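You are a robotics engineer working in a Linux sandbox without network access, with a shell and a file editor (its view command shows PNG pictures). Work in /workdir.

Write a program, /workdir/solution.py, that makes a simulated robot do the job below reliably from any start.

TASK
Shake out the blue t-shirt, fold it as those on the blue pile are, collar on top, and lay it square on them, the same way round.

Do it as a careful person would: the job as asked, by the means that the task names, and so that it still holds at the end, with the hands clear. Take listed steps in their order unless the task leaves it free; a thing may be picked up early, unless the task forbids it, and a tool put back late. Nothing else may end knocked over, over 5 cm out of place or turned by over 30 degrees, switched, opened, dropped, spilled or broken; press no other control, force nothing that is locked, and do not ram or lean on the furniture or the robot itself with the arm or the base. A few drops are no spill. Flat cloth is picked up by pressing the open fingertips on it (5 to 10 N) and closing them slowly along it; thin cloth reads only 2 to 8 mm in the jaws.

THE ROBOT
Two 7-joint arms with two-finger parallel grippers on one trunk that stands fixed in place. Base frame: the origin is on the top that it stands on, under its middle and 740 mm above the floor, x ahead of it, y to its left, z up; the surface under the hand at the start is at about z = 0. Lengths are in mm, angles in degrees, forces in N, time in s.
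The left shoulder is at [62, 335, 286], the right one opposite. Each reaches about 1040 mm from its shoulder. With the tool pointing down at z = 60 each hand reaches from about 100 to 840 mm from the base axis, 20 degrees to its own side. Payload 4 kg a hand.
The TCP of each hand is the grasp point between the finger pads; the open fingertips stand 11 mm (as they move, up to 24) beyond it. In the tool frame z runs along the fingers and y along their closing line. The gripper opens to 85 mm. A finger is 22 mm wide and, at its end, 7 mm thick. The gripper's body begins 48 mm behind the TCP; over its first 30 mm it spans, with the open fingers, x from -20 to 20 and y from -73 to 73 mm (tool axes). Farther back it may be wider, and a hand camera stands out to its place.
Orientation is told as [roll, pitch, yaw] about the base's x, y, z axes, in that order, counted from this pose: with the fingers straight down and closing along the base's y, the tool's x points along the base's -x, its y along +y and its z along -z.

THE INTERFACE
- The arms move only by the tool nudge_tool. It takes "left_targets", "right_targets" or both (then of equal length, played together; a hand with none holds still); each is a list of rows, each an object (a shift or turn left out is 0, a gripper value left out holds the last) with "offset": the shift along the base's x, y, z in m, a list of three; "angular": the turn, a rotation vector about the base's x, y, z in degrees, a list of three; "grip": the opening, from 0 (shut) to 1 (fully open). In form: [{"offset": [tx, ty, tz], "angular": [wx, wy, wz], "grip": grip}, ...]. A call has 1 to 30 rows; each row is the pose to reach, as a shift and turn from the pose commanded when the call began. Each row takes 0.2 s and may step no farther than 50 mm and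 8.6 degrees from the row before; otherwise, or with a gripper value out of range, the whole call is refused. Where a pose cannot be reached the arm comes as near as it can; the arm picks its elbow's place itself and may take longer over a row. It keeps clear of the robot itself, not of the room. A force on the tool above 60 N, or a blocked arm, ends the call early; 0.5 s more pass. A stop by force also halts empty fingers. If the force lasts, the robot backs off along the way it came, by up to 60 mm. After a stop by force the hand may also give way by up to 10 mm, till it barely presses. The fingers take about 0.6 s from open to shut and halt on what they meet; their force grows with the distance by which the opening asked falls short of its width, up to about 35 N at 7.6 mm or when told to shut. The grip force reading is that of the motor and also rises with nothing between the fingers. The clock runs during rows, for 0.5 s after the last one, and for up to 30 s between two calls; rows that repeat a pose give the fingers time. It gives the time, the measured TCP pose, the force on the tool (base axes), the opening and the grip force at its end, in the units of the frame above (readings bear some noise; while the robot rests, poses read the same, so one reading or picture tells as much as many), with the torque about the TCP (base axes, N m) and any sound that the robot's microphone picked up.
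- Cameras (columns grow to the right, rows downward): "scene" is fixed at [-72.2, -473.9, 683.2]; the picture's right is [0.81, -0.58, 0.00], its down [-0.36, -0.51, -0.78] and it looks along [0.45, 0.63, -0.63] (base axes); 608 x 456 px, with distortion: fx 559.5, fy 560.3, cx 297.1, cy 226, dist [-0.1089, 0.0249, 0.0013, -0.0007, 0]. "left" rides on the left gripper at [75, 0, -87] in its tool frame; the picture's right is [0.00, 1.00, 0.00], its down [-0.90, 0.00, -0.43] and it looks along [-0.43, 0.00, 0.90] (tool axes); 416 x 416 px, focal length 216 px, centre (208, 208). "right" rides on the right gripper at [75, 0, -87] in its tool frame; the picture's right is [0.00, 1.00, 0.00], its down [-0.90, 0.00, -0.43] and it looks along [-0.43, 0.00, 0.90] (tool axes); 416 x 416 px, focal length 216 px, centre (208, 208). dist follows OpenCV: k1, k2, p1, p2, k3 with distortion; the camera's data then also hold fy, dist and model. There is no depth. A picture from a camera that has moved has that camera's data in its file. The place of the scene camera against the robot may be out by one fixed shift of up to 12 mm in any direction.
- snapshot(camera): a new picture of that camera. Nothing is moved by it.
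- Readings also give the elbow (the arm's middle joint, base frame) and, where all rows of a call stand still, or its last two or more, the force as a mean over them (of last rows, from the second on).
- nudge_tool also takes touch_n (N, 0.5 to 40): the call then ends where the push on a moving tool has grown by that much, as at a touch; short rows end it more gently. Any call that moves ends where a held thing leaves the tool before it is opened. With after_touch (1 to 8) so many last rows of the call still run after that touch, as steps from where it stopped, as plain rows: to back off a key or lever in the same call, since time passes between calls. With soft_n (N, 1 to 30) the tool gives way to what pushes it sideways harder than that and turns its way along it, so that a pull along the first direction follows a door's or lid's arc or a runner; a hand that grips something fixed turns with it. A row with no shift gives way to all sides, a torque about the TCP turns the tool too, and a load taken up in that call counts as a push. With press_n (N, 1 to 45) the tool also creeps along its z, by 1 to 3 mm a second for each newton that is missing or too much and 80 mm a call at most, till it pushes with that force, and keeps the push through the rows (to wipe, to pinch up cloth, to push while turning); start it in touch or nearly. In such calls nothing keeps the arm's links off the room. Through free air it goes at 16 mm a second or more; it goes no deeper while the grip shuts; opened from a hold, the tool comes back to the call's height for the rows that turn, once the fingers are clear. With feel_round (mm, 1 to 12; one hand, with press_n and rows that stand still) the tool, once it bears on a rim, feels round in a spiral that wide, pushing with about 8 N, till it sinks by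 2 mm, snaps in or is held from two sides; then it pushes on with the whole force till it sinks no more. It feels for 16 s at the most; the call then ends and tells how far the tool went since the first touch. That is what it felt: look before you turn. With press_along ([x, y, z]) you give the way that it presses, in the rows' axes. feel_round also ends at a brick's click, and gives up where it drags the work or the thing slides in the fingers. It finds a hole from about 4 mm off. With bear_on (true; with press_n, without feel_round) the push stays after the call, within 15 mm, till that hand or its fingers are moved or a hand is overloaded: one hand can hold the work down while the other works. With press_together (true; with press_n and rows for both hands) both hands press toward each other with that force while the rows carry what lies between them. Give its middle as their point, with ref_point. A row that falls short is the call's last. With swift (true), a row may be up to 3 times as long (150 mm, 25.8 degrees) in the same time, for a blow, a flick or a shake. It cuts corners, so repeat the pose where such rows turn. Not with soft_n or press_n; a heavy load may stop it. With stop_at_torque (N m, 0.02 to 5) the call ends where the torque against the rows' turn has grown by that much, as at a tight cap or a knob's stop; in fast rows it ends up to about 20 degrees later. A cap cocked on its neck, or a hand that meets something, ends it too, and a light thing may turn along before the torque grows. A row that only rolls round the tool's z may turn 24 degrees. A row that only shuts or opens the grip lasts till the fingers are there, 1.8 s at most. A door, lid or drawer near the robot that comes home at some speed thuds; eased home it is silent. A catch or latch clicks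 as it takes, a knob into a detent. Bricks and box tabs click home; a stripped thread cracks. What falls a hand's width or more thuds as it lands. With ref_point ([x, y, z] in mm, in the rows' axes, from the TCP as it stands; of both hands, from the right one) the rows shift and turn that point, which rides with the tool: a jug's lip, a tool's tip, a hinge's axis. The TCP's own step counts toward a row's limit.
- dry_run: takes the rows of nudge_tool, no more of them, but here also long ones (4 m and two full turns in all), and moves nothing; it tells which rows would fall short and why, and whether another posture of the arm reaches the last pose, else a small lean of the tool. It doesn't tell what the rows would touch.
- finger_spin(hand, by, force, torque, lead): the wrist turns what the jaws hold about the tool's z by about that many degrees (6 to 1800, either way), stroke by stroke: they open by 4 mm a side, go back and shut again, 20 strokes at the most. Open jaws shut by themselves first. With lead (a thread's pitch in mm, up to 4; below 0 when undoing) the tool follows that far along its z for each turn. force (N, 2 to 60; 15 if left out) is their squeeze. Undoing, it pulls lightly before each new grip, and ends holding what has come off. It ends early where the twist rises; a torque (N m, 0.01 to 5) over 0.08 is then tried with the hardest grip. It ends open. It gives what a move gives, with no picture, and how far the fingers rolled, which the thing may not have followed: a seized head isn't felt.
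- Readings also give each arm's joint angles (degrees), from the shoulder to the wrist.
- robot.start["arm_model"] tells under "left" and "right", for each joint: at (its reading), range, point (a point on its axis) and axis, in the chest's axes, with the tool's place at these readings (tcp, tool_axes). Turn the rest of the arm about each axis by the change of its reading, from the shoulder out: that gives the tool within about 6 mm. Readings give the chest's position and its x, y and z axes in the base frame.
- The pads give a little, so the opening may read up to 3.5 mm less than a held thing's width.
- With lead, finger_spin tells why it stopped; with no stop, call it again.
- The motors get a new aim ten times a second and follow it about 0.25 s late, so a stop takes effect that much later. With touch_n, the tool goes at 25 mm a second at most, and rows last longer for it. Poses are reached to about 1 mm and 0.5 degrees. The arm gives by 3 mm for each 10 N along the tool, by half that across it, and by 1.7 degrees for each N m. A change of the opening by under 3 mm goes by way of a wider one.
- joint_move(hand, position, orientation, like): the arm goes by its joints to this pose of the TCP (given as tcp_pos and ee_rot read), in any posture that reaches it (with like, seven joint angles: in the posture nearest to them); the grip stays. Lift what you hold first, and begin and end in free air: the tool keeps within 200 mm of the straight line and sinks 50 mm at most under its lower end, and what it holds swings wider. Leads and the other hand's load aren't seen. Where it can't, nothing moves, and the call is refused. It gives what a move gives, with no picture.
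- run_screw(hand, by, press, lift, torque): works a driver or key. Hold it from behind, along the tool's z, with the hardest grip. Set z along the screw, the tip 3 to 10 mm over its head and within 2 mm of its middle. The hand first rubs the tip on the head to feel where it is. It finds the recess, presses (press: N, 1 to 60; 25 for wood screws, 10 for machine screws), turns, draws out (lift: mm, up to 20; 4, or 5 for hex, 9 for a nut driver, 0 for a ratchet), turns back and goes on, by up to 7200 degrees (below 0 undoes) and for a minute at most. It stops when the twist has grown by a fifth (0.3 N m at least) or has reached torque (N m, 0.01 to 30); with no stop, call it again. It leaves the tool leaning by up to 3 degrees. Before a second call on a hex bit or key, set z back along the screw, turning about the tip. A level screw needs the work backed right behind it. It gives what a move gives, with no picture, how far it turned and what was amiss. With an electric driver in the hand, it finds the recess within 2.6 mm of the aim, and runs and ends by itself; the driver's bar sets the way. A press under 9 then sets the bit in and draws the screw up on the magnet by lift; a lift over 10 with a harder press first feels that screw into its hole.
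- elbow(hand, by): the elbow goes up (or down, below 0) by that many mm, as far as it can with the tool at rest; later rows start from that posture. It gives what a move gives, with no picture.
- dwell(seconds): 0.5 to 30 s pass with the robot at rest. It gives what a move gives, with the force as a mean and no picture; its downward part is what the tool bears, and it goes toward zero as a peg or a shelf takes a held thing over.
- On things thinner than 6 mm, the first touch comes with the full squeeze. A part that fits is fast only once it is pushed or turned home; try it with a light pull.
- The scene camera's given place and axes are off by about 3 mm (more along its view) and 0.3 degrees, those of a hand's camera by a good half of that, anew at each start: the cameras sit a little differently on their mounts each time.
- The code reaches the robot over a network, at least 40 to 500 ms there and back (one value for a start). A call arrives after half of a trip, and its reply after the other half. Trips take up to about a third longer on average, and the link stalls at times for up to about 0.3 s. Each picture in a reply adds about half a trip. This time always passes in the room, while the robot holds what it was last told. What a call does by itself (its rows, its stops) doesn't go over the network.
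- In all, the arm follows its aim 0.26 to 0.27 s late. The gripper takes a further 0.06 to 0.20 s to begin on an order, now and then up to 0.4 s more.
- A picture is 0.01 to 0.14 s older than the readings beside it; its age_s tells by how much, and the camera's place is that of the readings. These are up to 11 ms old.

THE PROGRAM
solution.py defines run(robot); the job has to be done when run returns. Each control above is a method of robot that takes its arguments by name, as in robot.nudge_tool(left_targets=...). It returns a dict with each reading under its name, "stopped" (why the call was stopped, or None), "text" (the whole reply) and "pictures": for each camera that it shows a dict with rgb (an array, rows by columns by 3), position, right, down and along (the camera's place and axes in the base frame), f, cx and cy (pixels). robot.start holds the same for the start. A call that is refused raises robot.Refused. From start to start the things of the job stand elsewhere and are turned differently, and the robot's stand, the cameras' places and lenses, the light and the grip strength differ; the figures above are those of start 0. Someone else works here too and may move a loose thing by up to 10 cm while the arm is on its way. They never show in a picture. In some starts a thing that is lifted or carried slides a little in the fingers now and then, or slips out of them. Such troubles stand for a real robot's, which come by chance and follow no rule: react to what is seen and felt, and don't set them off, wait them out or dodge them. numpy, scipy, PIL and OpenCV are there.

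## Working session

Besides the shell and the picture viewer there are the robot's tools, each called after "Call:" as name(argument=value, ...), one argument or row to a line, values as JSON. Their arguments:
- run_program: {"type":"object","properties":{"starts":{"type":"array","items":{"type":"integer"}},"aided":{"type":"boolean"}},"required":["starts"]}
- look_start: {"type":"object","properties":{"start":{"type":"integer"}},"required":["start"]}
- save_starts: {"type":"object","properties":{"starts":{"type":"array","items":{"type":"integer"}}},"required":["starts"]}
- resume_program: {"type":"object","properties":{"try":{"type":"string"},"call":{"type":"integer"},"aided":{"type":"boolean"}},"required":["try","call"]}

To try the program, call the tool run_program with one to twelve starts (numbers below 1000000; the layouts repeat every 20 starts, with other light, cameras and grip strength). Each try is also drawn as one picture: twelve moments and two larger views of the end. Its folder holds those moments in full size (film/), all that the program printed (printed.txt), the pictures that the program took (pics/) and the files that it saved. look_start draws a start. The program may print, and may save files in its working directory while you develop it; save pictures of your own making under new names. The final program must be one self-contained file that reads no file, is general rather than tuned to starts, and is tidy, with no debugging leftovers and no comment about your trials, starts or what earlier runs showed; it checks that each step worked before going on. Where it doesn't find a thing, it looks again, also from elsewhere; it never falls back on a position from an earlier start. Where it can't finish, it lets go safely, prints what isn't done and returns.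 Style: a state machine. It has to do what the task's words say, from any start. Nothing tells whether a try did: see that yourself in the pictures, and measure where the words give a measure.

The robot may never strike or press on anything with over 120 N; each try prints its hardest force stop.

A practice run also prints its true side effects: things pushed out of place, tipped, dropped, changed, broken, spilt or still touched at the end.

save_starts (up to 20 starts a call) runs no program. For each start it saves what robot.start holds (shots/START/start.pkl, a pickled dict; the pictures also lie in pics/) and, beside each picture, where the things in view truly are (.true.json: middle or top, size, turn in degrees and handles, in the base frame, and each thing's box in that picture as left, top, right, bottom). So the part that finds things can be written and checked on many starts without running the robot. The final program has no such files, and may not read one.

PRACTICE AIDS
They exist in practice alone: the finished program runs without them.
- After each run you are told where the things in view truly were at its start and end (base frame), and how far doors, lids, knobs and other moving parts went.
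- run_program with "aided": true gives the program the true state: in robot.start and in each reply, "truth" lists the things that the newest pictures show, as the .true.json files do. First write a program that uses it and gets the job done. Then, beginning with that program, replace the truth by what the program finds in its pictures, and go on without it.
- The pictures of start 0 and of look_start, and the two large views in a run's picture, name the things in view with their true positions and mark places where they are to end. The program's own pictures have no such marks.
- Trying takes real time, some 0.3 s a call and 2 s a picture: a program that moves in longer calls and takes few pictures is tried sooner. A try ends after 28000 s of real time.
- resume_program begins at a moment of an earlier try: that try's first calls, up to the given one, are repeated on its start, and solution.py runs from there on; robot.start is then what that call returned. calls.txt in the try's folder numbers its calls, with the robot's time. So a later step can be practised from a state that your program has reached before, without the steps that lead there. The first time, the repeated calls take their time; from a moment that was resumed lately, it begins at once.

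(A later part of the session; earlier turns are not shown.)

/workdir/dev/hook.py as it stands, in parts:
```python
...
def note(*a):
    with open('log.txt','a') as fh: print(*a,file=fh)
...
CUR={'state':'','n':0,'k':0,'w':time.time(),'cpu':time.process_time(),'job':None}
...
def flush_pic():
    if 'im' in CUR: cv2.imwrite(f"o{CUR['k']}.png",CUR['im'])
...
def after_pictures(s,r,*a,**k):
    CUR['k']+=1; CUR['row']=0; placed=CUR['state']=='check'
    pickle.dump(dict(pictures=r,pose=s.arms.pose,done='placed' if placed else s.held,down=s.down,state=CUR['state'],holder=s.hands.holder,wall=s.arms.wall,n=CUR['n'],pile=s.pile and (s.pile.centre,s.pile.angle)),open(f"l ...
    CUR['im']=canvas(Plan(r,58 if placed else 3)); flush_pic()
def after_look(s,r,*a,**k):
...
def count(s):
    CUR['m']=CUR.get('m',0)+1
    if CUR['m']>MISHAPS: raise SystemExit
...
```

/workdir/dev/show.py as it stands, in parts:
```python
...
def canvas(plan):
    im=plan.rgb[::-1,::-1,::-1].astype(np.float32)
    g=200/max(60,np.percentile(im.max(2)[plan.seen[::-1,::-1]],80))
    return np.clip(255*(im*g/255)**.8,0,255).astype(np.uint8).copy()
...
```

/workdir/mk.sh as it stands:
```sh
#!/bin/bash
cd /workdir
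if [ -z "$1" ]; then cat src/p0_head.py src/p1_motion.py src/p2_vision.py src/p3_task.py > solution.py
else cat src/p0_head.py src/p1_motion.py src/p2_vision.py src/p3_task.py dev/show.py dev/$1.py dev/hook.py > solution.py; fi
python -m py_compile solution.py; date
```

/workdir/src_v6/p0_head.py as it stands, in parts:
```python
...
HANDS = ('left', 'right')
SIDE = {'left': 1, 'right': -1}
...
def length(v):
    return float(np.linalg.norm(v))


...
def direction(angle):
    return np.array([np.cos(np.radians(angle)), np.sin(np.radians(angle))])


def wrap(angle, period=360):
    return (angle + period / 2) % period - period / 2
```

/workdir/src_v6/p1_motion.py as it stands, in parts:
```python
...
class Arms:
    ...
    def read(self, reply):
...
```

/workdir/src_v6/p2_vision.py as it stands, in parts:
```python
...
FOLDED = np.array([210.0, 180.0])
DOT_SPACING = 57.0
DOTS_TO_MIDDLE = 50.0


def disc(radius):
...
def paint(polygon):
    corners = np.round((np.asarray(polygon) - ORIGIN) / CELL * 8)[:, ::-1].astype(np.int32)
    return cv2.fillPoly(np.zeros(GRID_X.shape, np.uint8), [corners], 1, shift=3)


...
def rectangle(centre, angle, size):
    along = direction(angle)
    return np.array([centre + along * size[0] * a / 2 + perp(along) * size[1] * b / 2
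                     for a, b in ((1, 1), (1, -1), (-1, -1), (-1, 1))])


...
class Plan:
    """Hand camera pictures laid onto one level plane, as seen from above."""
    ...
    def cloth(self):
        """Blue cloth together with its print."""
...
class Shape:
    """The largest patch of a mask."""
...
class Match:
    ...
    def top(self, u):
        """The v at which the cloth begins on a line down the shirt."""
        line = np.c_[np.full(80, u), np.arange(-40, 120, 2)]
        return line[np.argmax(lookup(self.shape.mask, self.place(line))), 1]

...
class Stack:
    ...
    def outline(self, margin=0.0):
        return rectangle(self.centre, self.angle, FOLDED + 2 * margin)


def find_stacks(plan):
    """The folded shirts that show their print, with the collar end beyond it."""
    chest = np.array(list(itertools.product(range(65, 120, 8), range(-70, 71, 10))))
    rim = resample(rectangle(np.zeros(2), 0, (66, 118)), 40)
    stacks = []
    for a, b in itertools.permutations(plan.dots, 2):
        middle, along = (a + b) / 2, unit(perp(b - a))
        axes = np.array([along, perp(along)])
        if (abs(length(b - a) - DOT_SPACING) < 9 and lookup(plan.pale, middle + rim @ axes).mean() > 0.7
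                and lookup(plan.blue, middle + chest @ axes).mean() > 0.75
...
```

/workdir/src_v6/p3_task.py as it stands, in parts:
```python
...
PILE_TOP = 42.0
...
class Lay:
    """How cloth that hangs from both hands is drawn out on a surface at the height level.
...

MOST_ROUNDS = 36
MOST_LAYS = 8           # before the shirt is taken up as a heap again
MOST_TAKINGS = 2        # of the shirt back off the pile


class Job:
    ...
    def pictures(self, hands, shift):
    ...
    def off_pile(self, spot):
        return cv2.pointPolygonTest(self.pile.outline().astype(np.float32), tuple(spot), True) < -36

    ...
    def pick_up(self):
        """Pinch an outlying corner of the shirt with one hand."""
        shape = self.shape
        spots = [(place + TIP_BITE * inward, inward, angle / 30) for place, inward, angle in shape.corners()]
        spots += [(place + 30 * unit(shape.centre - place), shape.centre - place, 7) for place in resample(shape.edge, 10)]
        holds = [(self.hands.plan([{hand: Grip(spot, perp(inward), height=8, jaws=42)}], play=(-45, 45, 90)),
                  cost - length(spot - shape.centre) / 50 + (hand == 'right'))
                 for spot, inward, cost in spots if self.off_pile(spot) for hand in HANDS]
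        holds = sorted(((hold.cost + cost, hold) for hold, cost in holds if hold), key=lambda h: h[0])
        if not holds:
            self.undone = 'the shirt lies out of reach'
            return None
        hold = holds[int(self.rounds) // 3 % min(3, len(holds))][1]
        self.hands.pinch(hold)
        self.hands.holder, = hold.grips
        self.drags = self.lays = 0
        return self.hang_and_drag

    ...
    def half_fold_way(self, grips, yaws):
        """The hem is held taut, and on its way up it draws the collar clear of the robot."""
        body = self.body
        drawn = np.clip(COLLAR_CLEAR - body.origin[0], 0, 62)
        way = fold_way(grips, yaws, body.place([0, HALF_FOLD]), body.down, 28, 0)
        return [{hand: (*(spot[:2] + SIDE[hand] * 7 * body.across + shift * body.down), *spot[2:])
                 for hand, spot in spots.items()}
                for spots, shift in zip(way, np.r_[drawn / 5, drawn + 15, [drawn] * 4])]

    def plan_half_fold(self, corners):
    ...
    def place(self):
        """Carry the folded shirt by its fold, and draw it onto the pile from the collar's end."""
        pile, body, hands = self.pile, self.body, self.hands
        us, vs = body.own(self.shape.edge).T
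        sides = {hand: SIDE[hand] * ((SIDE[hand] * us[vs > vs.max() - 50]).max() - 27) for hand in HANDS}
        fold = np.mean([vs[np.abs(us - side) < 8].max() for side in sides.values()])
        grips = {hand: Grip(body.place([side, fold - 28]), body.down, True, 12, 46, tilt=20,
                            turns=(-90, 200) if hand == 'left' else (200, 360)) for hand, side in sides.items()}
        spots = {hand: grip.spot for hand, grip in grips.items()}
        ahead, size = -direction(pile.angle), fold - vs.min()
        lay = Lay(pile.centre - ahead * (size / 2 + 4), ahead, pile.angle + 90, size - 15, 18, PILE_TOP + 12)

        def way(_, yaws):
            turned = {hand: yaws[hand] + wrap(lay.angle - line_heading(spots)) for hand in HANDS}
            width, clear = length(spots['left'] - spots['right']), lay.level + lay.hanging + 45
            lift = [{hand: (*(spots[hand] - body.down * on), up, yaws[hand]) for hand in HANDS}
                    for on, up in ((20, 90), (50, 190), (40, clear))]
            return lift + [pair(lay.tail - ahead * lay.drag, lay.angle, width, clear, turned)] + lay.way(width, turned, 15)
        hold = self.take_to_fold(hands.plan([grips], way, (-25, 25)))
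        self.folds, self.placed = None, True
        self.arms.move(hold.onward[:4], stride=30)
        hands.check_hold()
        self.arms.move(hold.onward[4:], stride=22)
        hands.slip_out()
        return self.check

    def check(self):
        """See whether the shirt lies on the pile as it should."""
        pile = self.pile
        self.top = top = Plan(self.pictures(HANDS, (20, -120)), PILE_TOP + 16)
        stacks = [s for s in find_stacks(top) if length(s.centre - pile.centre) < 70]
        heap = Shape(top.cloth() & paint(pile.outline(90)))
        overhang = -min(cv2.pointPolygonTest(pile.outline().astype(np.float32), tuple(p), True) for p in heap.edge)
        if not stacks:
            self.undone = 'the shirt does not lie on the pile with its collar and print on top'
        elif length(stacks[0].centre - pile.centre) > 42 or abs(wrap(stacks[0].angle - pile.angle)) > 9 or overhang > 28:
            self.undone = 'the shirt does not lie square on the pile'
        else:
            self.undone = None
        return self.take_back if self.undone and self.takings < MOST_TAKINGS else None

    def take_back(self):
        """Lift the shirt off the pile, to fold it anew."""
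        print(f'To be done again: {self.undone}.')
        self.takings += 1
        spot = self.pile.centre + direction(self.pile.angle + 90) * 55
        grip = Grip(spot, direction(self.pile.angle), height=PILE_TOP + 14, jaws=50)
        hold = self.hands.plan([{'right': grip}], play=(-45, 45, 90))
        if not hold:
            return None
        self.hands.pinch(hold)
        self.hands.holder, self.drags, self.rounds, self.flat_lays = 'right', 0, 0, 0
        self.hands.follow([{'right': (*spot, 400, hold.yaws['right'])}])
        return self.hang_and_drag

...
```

View /tmp/a.png

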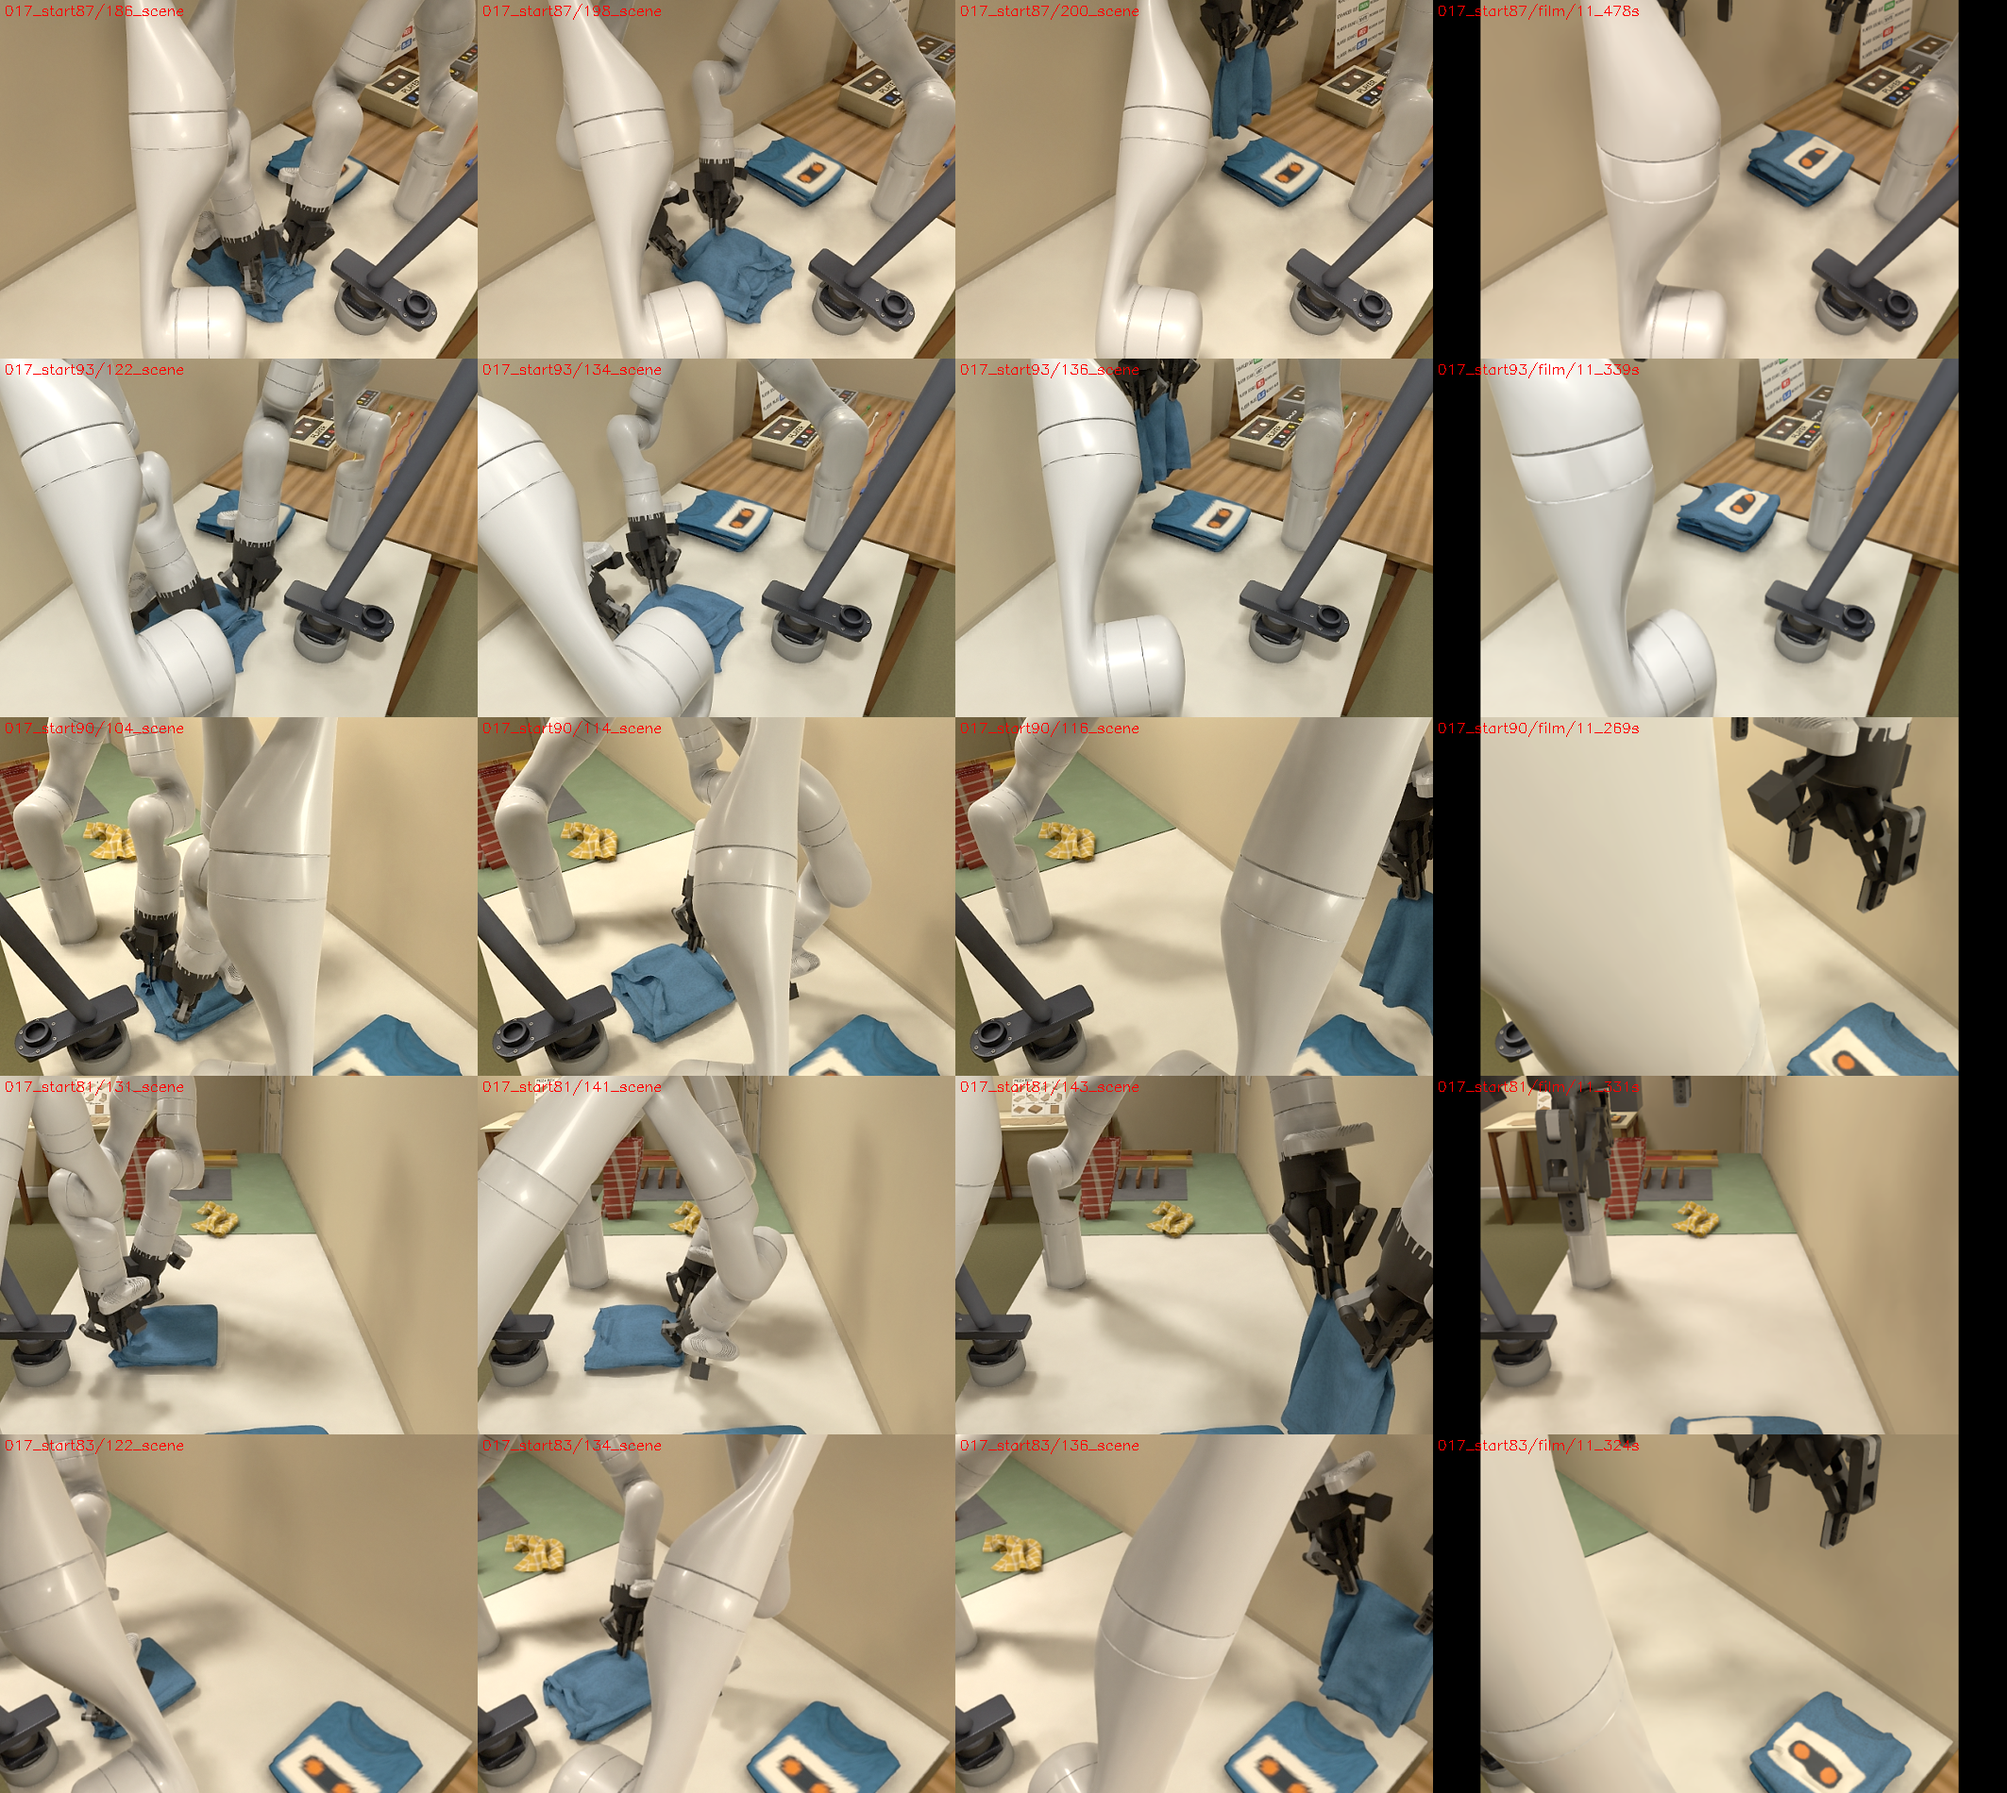

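```bash
cd /workdir; cat > dev/forces.py <<'E'
import re,glob,sys,numpy as np
for d in sorted(sum((glob.glob(f'runs/{r}_*') for r in sys.argv[1:]),[])):
    print('---',d)
    for l in open(d+'/log.txt'):
        if l.startswith('   !!') or l.startswith('REFUSED'): print(l[:260].rstrip()); continue
        m=re.match(r'(\d+) \[(\w+)\] (\w+)',l)
        if not m: continue
        F=[np.array(x.split(),float) for x in re.findall(r' F (-?\d+ -?\d+ -?\d+)',l)]
        Q=[np.array(x.split(),float) for x in re.findall(r' q ((?:-?\d+ ?){7})',l)]
        if max(np.linalg.norm(f) for f in F)>(13 if 'P' in m[3] else 7) or m[3].startswith('joint') or max(abs(q[4]) for q in Q)>110: print(re.sub(r' w=\S+ c=\S+','',l)[:300].rstrip())
E
python dev/forces.py 017 | cut -c1-250; for k in 81 86; do grep -E '^[0-9]+ ' runs/017_start$k/log.txt | grep -oE 'c=[0-9.]+' | cut -c3- | sort -n | tail -5 | tr '\n' ' '; done
```

```text
--- runs/017_start81
95 [review] joint0 t=255.8 | L 296 176 478 r -0 0 0 F 0 -0 -0 o=85.1 q -29 -4 -56 77 -3 105 153 | R 239 -250 422 r -0 0 -0 F 1 0 -0 o=85.1 q 19 -16 -3 98 -1 98 158
122 [check] joint0 t=330.8 | L 314 58 480 r 0 -0 -0 F -0 -0 1 o=85.0 q 37 10 -13 64 3 106 131 | R 240 -250 424 r -0 0 -0 F 0 -0 -1 o=85.2 q 18 -16 -4 98 -1 98 158
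--- runs/017_start83
5 [survey] joint0 t=10.5 | L 294 175 478 r 0 0 0 F 0 0 0 o=85.2 q 0 -3 -30 77 -1 105 149 | R 240 -250 423 r -0 0 0 F 1 0 -0 o=85.4 q 17 -16 -4 98 -1 98 159
15 [take_tail] nudge11 t=48.3 | L 426 335 169 r -7 7 44 F -1 -0 -1 o=30.3 q -36 23 -36 112 4 49 135 | R 417 7 27 r -0 0 -106 F -0 1 7 o=4.5 q 44 45 2 97 -2 38 33
47 [survey] joint0 t=136.2 | L 239 250 423 r 0 -0 -0 F 0 0 -0 o=84.8 q 16 -16 -5 98 -1 98 159 | R 296 -176 479 r -0 0 -0 F 0 -1 -0 o=85.0 q 5 -2 -26 77 -1 105 149
80 [review] joint0 t=226.9 | L 296 175 479 r 0 -0 0 F 0 1 0 o=84.7 q 38 -3 4 78 1 105 146 | R 240 -250 423 r -0 0 -0 F 0 0 0 o=85.1 q 16 -16 -5 98 -1 98 159
100 [review] joint0 t=284.1 | L 296 174 478 r 0 0 0 F 1 1 -0 o=85.3 q 10 -2 -22 77 -1 105 148 | R 240 -250 423 r 0 0 -0 F -0 0 1 o=85.1 q 17 -16 -4 98 -1 98 159
--- runs/017_start86
13 [take_tail] nudge11 t=37.5 | L 425 392 169 r -7 7 45 F 0 -0 -1 o=30.1 q -39 23 -28 110 1 51 147 | R 514 16 28 r 0 0 -31 F -0 -2 7 o=5.1 q 23 56 -27 78 28 53 92
123 [survey] joint0 t=357.1 | L 295 176 478 r 0 0 0 F -0 0 0 o=85.0 q -24 -3 -52 77 -3 105 151 | R 240 -249 422 r -0 -0 0 F 0 -0 -0 o=85.5 q 16 -16 -5 98 -1 98 159
188 [review] joint0 t=549.7 | L 240 250 423 r 0 0 0 F -0 -0 1 o=85.4 q 18 -16 -4 98 -1 98 158 | R 296 -174 479 r -0 0 0 F -0 -0 -1 o=84.9 q 63 -4 27 78 2 106 144
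190 [review] joint0 t=555.3 | L 240 250 423 r 0 0 0 F 0 -0 -1 o=85.4 q 18 -16 -4 98 -1 98 158 | R 240 -250 423 r 0 -0 -0 F 1 -0 0 o=84.9 q 18 -16 -4 98 -1 98 158
--- runs/017_start87
5 [survey] joint0 t=10.2 | L 239 250 423 r 0 -0 -0 F -1 -1 0 o=84.9 q 17 -16 -4 98 -1 98 159 | R 294 -177 477 r 0 0 0 F 0 -0 -0 o=84.9 q -13 -3 -42 77 -2 105 151
87 [survey] joint0 t=234.8 | L 296 174 477 r 0 0 0 F -1 0 0 o=85.3 q 27 -3 -6 78 -0 105 147 | R 240 -250 423 r -0 0 0 F 0 -1 1 o=85.3 q 17 -16 -5 98 -1 98 159
135 [review] joint0 t=374.5 | L 296 175 477 r 0 0 0 F -0 -0 1 o=85.0 q 45 -3 11 78 1 105 146 | R 240 -250 423 r 0 0 0 F -0 -0 0 o=85.2 q 17 -16 -4 98 -1 98 159
156 [review] joint0 t=435.6 | L 295 175 478 r -0 0 0 F -0 -1 -0 o=85.2 q 41 -3 7 78 0 105 146 | R 240 -249 423 r 0 -0 0 F 1 0 1 o=85.1 q 18 -16 -4 98 -1 98 158
172 [check] joint0 t=478.2 | L 315 55 477 r 0 0 0 F 0 0 0 o=85.4 q 52 10 6 64 -1 106 134 | R 240 -250 424 r 0 0 -0 F 1 0 -1 o=85.2 q 18 -16 -3 98 -1 98 159
--- runs/017_start90
13 [take_tail] nudge11 t=39.2 | L 375 344 167 r -7 7 44 F -0 0 -0 o=30.2 q -43 18 -38 120 1 47 141 | R 485 -47 28 r 0 -0 -49 F -0 -1 7 o=1.5 q 12 53 -37 92 40 49 65
33 [survey] joint0 t=92.2 | L 240 250 422 r 0 0 -0 F 1 0 -0 o=84.3 q 17 -16 -5 98 -1 98 159 | R 296 -174 480 r 0 -0 0 F 0 -0 -1 o=85.3 q -42 20 -109 76 21 109 120
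35 [survey] joint0 t=99.9 | L 240 250 423 r 0 0 -0 F 1 1 0 o=84.3 q 17 -16 -5 98 -1 98 159 | R 240 -250 424 r 0 0 -0 F 1 0 1 o=85.3 q 16 -16 -5 98 -1 98 159
100 [check] joint0 t=268.6 | L 315 55 477 r -0 0 0 F 0 0 0 o=85.2 q 44 10 -4 64 1 106 132 | R 240 -250 423 r -0 -0 0 F -0 -0 0 o=85.2 q 18 -16 -4 98 -1 98 158
--- runs/017_start93
13 [take_tail] nudge11 t=37.6 | L 244 254 32 r -0 -14 155 F 1 1 7 o=3.5 q 12 33 -14 138 20 24 -19 | R 324 -114 169 r 8 7 -44 F -1 1 0 o=30.3 q 0 16 -38 123 3 38 97
27 [spread] nudge18 t=81.2 | L 456 338 35 r -10 -4 71 F 1 -0 7 o=3.3 q -12 35 -14 126 41 12 71 | R 456 -95 32 r 9 4 -117 F 0 1 1 o=3.6 q 27 40 -11 112 32 24 -1
45 [survey] joint0 t=132.0 | L 240 249 423 r 0 0 0 F -0 -0 -0 o=85.3 q 17 -16 -4 98 -1 98 158 | R 296 -177 478 r -0 -0 0 F 0 1 -0 o=84.9 q -12 -3 -42 77 -2 105 150
100 [review] joint0 t=297.9 | L 295 174 475 r 0 0 0 F -0 -1 -0 o=85.0 q 10 -2 -22 78 -1 105 148 | R 240 -250 423 r 0 0 0 F 1 0 0 o=85.5 q 18 -16 -3 98 -1 98 159
0.8 0.8 0.9 1.0 1.4 0.8 0.9 0.9 1.0 1.0 
```

```bash
cd /workdir; python dev/big.py /tmp/b.png 4 017_start86:{4,5,6,7,8,11,12,13,14,15,16} 017_start87:4 017_start87:5 017_start81:{5,6,7}
```

```text
(no output)
```

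View /tmp/b.png

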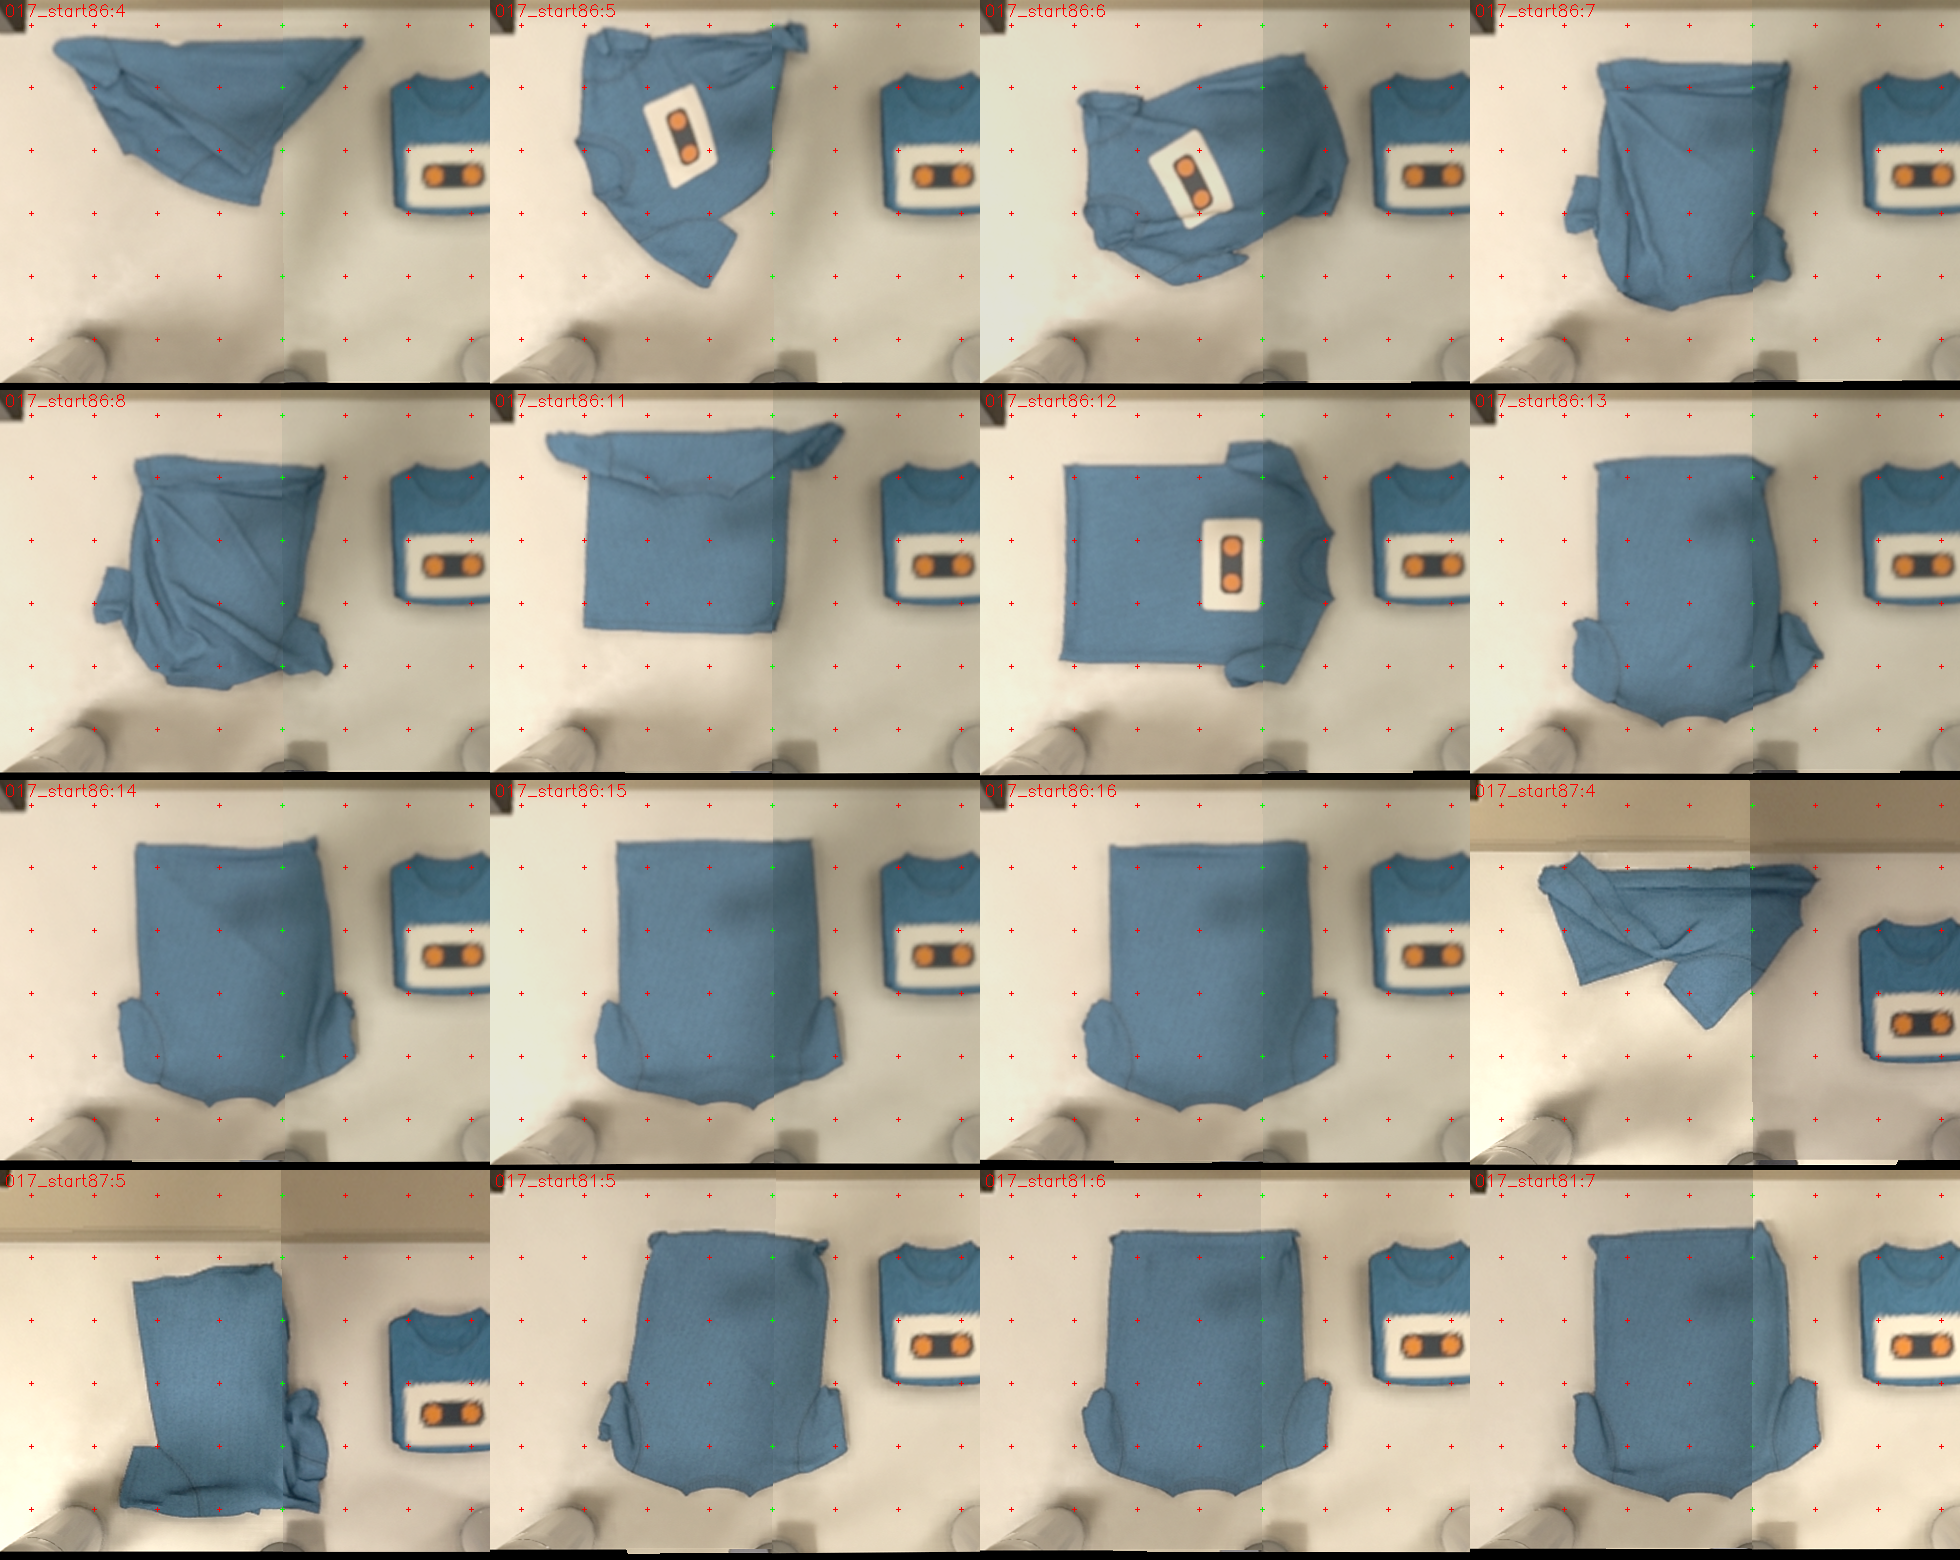

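```bash
cd /workdir; python - <<'E'
p='src/p3_task.py'; s=open(p).read()
def rep(a,b):
    global s
    assert s.count(a)==1,(a,s.count(a)); s=s.replace(a,b)
rep("""MOST_ROUNDS = 36
MOST_LAYS = 8           # before the shirt is taken up as a heap again
MOST_TAKINGS = 2        # of the shirt back off the pile
""","""MOST_ROUNDS = 44        # of looking at the unfolded shirt and working on it
SPARE_ROUNDS = 16       # that must be left for the shirt to be taken back off the pile
MOST_LAYS = 8           # before the shirt is taken up as a heap again
MOST_TAKINGS = 2        # of the shirt back off the pile
""")
rep("""        return [{hand: (*(spot[:2] + SIDE[hand] * 7 * body.across + shift * body.down), *spot[2:])
                 for hand, spot in spots.items()}
                for spots, shift in zip(way, np.r_[drawn / 5, drawn + 15, [drawn] * 4])]
""","""        shifts = [(drawn / 5, 0), (drawn + 15, min(drawn, 20))] + [(drawn, 0)] * 4
        return [{hand: (*(spot[:2] + SIDE[hand] * 7 * body.across + on * body.down), spot[2] + up, *spot[3:])
                 for hand, spot in spots.items()}
                for spots, (on, up) in zip(way, shifts)]
""")
rep("lay = Lay(pile.centre - ahead * (size / 2 + 4),","lay = Lay(pile.centre - ahead * (size / 2 + 10),")
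rep("""        self.top = top = Plan(self.pictures(HANDS, (20, -120)), PILE_TOP + 16)
        stacks = [s for s in find_stacks(top) if length(s.centre - pile.centre) < 70]
        heap = Shape(top.cloth() & paint(pile.outline(90)))
        overhang = -min(cv2.pointPolygonTest(pile.outline().astype(np.float32), tuple(p), True) for p in heap.edge)
        if not stacks:
            self.undone = 'the shirt does not lie on the pile with its collar and print on top'
        elif length(stacks[0].centre - pile.centre) > 42 or abs(wrap(stacks[0].angle - pile.angle)) > 9 or overhang > 28:
            self.undone = 'the shirt does not lie square on the pile'
        else:
            self.undone = None
        return self.take_back if self.undone and self.takings < MOST_TAKINGS else None
""","""        top = Plan(self.pictures(HANDS, (20, -120)), PILE_TOP + 16)
        stack = next((s for s in find_stacks(top) if length(s.centre - pile.centre) < 70), None)
        if not stack:
            self.undone = 'the shirt does not lie on the pile with its collar and print on top'
        elif not pile.bears_squarely(stack, Shape(top.cloth() & paint(pile.outline(90)))):
            self.undone = 'the shirt does not lie square on the pile'
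        else:
            self.undone = None
        may_redo = self.takings < MOST_TAKINGS and self.rounds <= MOST_ROUNDS - SPARE_ROUNDS
        return self.take_back if self.undone and may_redo else None
""")
rep("self.hands.holder, self.drags, self.rounds, self.flat_lays = 'right', 0, 0, 0","self.hands.holder, self.drags, self.lays, self.flat_lays = 'right', 0, 0, 0")
rep("        return cv2.pointPolygonTest(self.pile.outline().astype(np.float32), tuple(spot), True) < -36","        return self.pile.distance(spot) > 36")
rep('''        """Pinch an outlying corner of the shirt with one hand."""''','''        """Pinch an outlying corner of the shirt with one hand; later rounds take turns among the best three."""''')
open(p,'w').write(s)
p='src/p2_vision.py'; s=open(p).read()
rep("""        return rectangle(self.centre, self.angle, FOLDED + 2 * margin)
""","""        return rectangle(self.centre, self.angle, FOLDED + 2 * margin)

    def distance(self, place):
        \"\"\"How far a place lies outside it.\"\"\"
        return -cv2.pointPolygonTest(self.outline().astype(np.float32), tuple(place), True)

    def bears_squarely(self, top, whole):
        \"\"\"Whether the stack top lies square on this one; whole is the shape of both together.\"\"\"
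        expected = self.centre + PRINT_SHIFT * direction(self.angle)
        return (length(top.centre - expected) < 25 and abs(wrap(top.angle - self.angle)) < 8
                and max(map(self.distance, whole.edge)) < 28)
""")
rep("DOTS_TO_MIDDLE = 50.0\n","DOTS_TO_MIDDLE = 50.0\nPRINT_SHIFT = 14.0      # toward the collar, on a shirt whose fold is not pressed flat\n")
open(p,'w').write(s)
p='dev/hook.py'; s=open(p).read()
rep("CUR['im']=canvas(Plan(r,58 if placed else 3)); flush_pic()","s.top=Plan(r,58 if placed else 3); CUR['im']=canvas(s.top); flush_pic()")
open(p,'w').write(s)
E
cat > dev/v5.py <<'E'

LIMIT=950; MISHAPS=12
SHOT_STATES=()
def variant():
    note('VARIANT',K,time.ctime())
E
./mk.sh v5; dev/fakes.sh; head -30 runs/017_start90/calls.txt | cut -c1-200; python dev/half.py 2>&1 | tail -40
```

```text
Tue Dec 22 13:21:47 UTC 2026
fake/f305_265_-1_up_start1: prepare lay_out shoulders 0 (3.5) lay_out hem 90 (12.5) fold_side (12.7) review fold_side (13.1) review fold_in_half (169.2) review place (61.2) 
fake/f305_265_1_up_start0: prepare lay_out shoulders 180 (9.9) lay_out hem 90 (20.7) fold_side (13.8) review fold_side (15.9) review fold_in_half (169.2) review place (61.3) 
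fake/f305_365_-1_up_start1: prepare lay_out shoulders 0 (3.9) lay_out hem 90 (12.5) fold_side (11.8) review fold_side (10.8) review fold_in_half (168.5) review place (53.6) 
fake/f305_365_1_up_start0: prepare lay_out shoulders 180 (6.1) lay_out hem 90 (14.7) fold_side (13.7) review fold_side (14.0) review fold_in_half (168.3) review place (53.6) 
fake/f355_265_-1_up_start1: prepare lay_out shoulders 0 (4.5) lay_out hem 90 (6.5) fold_side (6.1) review fold_side (5.7) review fold_in_half (135.7) review place (58.6) 
fake/f355_265_1_up_start0: prepare lay_out shoulders 180 (11.2) lay_out hem 90 (12.5) fold_side (5.9) review fold_side (7.8) review fold_in_half (135.6) review place (59.4) 
fake/f355_365_-1_up_start1: prepare lay_out shoulders 0 (4.7) lay_out hem 90 (5.6) fold_side (5.9) review fold_side (5.9) review fold_in_half (133.9) review place (54.7) 
fake/f355_365_1_up_start0: prepare lay_out shoulders 180 (7.2) lay_out hem 90 (8.5) fold_side (6.5) review fold_side (6.5) review fold_in_half (133.8) review place (54.6) 
fake/f405_265_-1_up_start1: prepare lay_out shoulders 0 (5.1) lay_out hem 90 (4.9) fold_side (5.1) review fold_side (4.6) review fold_in_half (128.7) review place (59.5) 
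fake/f405_265_1_up_start0: prepare lay_out shoulders 180 (12.1) lay_out hem 90 (10.1) fold_side (5.0) review fold_side (5.8) review fold_in_half (128.7) review place (59.5) 
fake/f405_365_-1_up_start1: prepare lay_out shoulders 0 (5.4) lay_out hem 90 (4.8) fold_side (5.3) review fold_side (4.8) review fold_in_half (126.4) review place (54.8) 
fake/f405_365_1_up_start0: prepare lay_out shoulders 180 (7.3) lay_out hem 90 (7.4) fold_side (5.4) review fold_side (5.1) review fold_in_half (126.5) review place (54.8) 
     12 The folded shirt lies square on the pile.
1 2.2 s nudge_tool
2 2.3 s snapshot
3 2.4 s snapshot
4 6.1 s nudge_tool
5 9.7 s nudge_tool
6 13.9 s nudge_tool
7 16.5 s nudge_tool
8 21.5 s nudge_tool
9 24.4 s nudge_tool
10 24.5 s snapshot
11 27.8 s nudge_tool
12 30.6 s nudge_tool
13 39.2 s nudge_tool
14 41.0 s nudge_tool
15 45.0 s nudge_tool
16 47.3 s nudge_tool
17 51.5 s nudge_tool
18 53.9 s nudge_tool
19 53.9 s snapshot
20 59.2 s nudge_tool
21 62.0 s nudge_tool
22 65.3 s nudge_tool
23 68.0 s nudge_tool
24 68.8 s nudge_tool
25 70.8 s nudge_tool
26 72.6 s nudge_tool
27 76.9 s nudge_tool
28 79.7 s nudge_tool
29 84.1 s nudge_tool
30 84.1 s snapshot
    [440, -203, 300, 0, 10, 91] r21 s0.0 q[48, 45, -11, 37, 2, 90, 34] [442, -323, 300, -10, -20, -269] r33 s0.0 q[35, 8, 62, 104, -31, 75, -54] gap 31
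    [440, -203, 271, 0, 10, 91] r21 s0.0 q[47, 45, -11, 43, 2, 84, 34] [442, -323, 271, -10, -20, -269] r33 s0.0 q[33, 10, 60, 107, -33, 71, -50] gap 31
    [440, -203, 251, 0, 10, 91] r21 s0.0 q[47, 45, -11, 47, 2, 81, 35] [442, -323, 251, -10, -20, -269] r33 s0.0 q[31, 12, 58, 110, -35, 68, -47] gap 31
    [420, -203, 235, 0, 10, 91] r41 s0.0 q[48, 43, -11, 54, 2, 76, 33] [422, -323, 235, -10, -20, -269] r53 s0.0 q[30, 10, 58, 115, -34, 65, -46] gap 31
    [390, -204, 221, 0, 10, 91] r71 s0.0 q[50, 41, -11, 61, 2, 71, 31] [392, -323, 221, -10, -20, -269] r83 s0.0 q[31, 6, 58, 121, -32, 60, -45] gap 31
    [356, -204, 201, 0, 10, 91] r105 s0.0 q[52, 39, -11, 68, 2, 65, 28] [358, -324, 201, -10, -20, -269] r93 s0.0 q[31, 2, 58, 128, -30, 55, -43] gap 31
    [292, -205, 152, -10, 10, 91] r92 s0.0 q[67, 35, -5, 86, 12, 47, 12] [294, -325, 152, 0, -20, -269] r62 s0.0 q[25, 10, 58, 133, -30, 57, -36] gap 30
    [250, -206, 102, -10, 10, 91] r70 s0.0 q[73, 37, -3, 92, 14, 39, 5] [252, -326, 102, 10, -20, -269] r46 s0.0 q[17, 23, 53, 136, -34, 57, -26] gap 40
    [230, -206, 71, -10, 10, 91] r55 s0.0 q[76, 39, -2, 95, 15, 35, 1] [232, -326, 71, 20, -20, -269] r61 s0.0 q[14, 34, 48, 133, -35, 59, -26] gap 44
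    [221, -206, 60, -10, 10, 91] r49 s0.0 q[77, 40, -1, 96, 15, 33, -1] [223, -326, 60, 20, -20, -269] r50 s0.0 q[11, 35, 45, 135, -36, 55, -24] gap 44
    [532, 104, 8, 1, 11, 315] r31 s13.7 q[34, 48, 24, 95, -41, 45, -121] [532, -44, 8, 1, -11, -315] r24 s16.8 q[42, 51, 28, 90, -44, 48, -127] gap 70
    [503, 98, 78, 0, 10, 311] r33 s12.7 q[43, 39, 33, 99, -40, 51, -120] [503, -38, 79, 0, -10, -311] r26 s15.8 q[51, 43, 39, 93, -44, 55, -125] gap 59
    [457, 98, 151, 0, 10, 296] r45 s7.5 q[50, 29, 39, 102, -33, 57, -112] [457, -38, 151, 0, -10, -296] r38 s10.0 q[60, 34, 46, 97, -39, 61, -116] gap 57
    [333, 98, 181, 0, 10, 270] r62 s2.9 q[65, 11, 38, 118, -21, 50, -104] [333, -37, 182, 0, -10, -270] r54 s4.6 q[78, 18, 47, 113, -27, 53, -106] gap 48
    [224, 99, 156, 0, 10, 244] r59 s0.9 q[75, 2, 30, 134, -13, 38, -100] [223, -37, 156, 0, -10, -244] r65 s1.8 q[91, 9, 41, 127, -19, 40, -101] gap 57
    [161, 99, 94, 0, 0, 229] r39 s0.6 q[84, 13, 21, 137, -9, 31, -105] [160, -37, 94, 0, -10, -229] r40 s1.1 q[91, 14, 29, 137, -29, 24, -86] gap 43
    [144, 99, 28, 10, 0, 225] r30 s0.7 q[61, 27, 4, 138, -28, 22, -76] [143, -37, 28, 0, 0, -225] r26 s0.9 q[92, 29, 24, 133, -30, 23, -88] gap 26
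    [327, 91, 12, 20, 14, 90] r44 s0.0 q[16, 42, -10, 113, -22, 40, 85] [327, -31, 12, 20, -21, -270] r42 s5.0 q[26, 44, 1, 112, -44, 43, -78] gap 37
    [284, 91, 90, 10, 10, 90] r107 s0.0 q[27, 23, -7, 124, -18, 38, 71] [284, -31, 90, 10, -20, -270] r61 s6.6 q[35, 25, 2, 125, -42, 36, -87] gap 28
    [254, 91, 190, 10, 10, 90] r133 s0.0 q[29, 8, -8, 119, -16, 56, 63] [254, -31, 190, 0, -20, -270] r51 s8.0 q[50, 4, 6, 127, -24, 38, -115] gap 32
    [264, 91, 300, 10, 10, 90] r113 s0.0 q[28, 2, -7, 103, -14, 77, 59] [264, -31, 300, 0, -20, -270] r52 s7.5 q[49, -4, 6, 111, -16, 60, -126] gap 32
    [540, -302, 300, -10, 30, 91] r23 s0.0 q[46, 49, -6, 37, -8, 65, 42] [542, -424, 300, 0, -10, -269] r19 s0.0 q[2, 29, 35, 70, -25, 91, -58] gap 46
    [540, -302, 271, -20, 20, 91] r25 s0.0 q[55, 50, 3, 38, 2, 64, 34] [542, -424, 271, 0, -10, -269] r19 s0.0 q[0, 29, 30, 74, -23, 86, -59] gap 35
    [540, -302, 251, -20, 20, 91] r33 s0.0 q[56, 50, 3, 42, 2, 60, 34] [542, -424, 251, 0, -10, -269] r19 s0.0 q[-2, 30, 27, 76, -22, 82, -59] gap 35
    [520, -302, 235, -20, 20, 91] r49 s0.0 q[57, 48, 4, 49, 3, 55, 32] [522, -424, 235, 0, -10, -269] r39 s0.0 q[-2, 27, 25, 83, -21, 77, -58] gap 35
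    [490, -302, 221, -20, 20, 91] r69 s0.0 q[60, 46, 4, 56, 4, 51, 29] [492, -425, 221, 0, -10, -269] r69 s0.0 q[-3, 24, 24, 90, -20, 73, -57] gap 35
    [456, -303, 201, -20, 20, 91] r91 s0.0 q[64, 44, 6, 63, 5, 46, 26] [458, -425, 201, 0, -10, -269] r103 s0.0 q[-4, 22, 23, 98, -19, 68, -54] gap 35
    [392, -304, 153, -20, 20, 91] r98 s0.0 q[72, 43, 9, 75, 7, 36, 18] [394, -426, 153, 0, -10, -269] r120 s0.0 q[-7, 19, 23, 114, -19, 56, -48] gap 35
    [350, -305, 102, -20, 20, 91] r79 s0.0 q[77, 46, 11, 81, 8, 28, 11] [352, -427, 102, 0, -10, -269] r108 s0.0 q[-11, 20, 22, 124, -23, 45, -40] gap 35
    [330, -305, 71, -20, 20, 91] r68 s0.0 q[80, 48, 13, 84, 9, 24, 8] [332, -427, 71, 0, -10, -269] r80 s0.0 q[-15, 23, 19, 129, -27, 38, -33] gap 35
    [321, -305, 60, -20, 20, 91] r63 s0.0 q[82, 49, 14, 85, 9, 23, 7] [323, -427, 60, 0, -10, -269] r69 s0.0 q[-17, 24, 18, 131, -28, 35, -31] gap 35
525 55 ['172/315/l22 61/83/l34', '167/322/l22 51/90/l29', '166/329/l22 44/97/l29', '188/315/l22 75/83/l34', '169/322/l22 63/90/l29', '160/329/l22 54/96/l29']
525 68 ['196/321/l22 61/83/l34', '168/322/l22 51/90/l29', '191/335/l22 45/97/l29', '195/315/l36 73/84/l34', '169/322/l22 63/90/l29', '187/335/l16 54/96/l29']
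525 82 ['199/321/l29 62/83/l34', '192/328/l22 51/90/l29', '210/339/l22 45/97/l29', 'NOHALF 74/83/l34', '187/322/l36 63/90/l29', '187/335/l29 53/97/l29']
575 75 ['137/308/l22 63/83/l29', '133/315/l16 54/90/l29', '134/322/l22 47/97/l29', '150/308/l22 73/83/l29', '136/315/l16 61/90/l29', '127/322/l22 51/97/l29']
575 90 ['138/308/l22 64/83/l29', '133/315/l22 54/90/l29', '134/322/l22 47/97/l29', '151/308/l22 72/84/l29', '135/315/l22 61/90/l29', '128/322/l22 51/97/l29']
575 110 ['161/315/l22 64/83/l29', '155/322/l22 54/90/l29', '156/329/l22 46/97/l29', '172/315/l22 74/83/l29', '157/322/l22 61/90/l29', '150/329/l22 50/97/l29']
625 90 ['133/308/l11 64/83/l29', '129/315/l8 54/90/l29', '130/322/l11 46/97/l29', '147/308/l11 72/84/l29', '132/315/l11 61/90/l29', '124/322/l11 51/97/l29']
625 115 ['130/308/l16 64/83/l29', '125/315/l11 54/90/l29', '126/322/l16 45/97/l29', '142/308/l16 74/83/l29', '127/315/l11 61/90/l29', '120/322/l16 49/97/l29']
625 135 ['125/308/l22 60/83/l29', '120/315/l16 50/90/l29', '122/322/l22 42/97/l29', '136/308/l22 69/83/l29', '121/315/l16 57/90/l29', '116/322/l22 46/97/l29']
```

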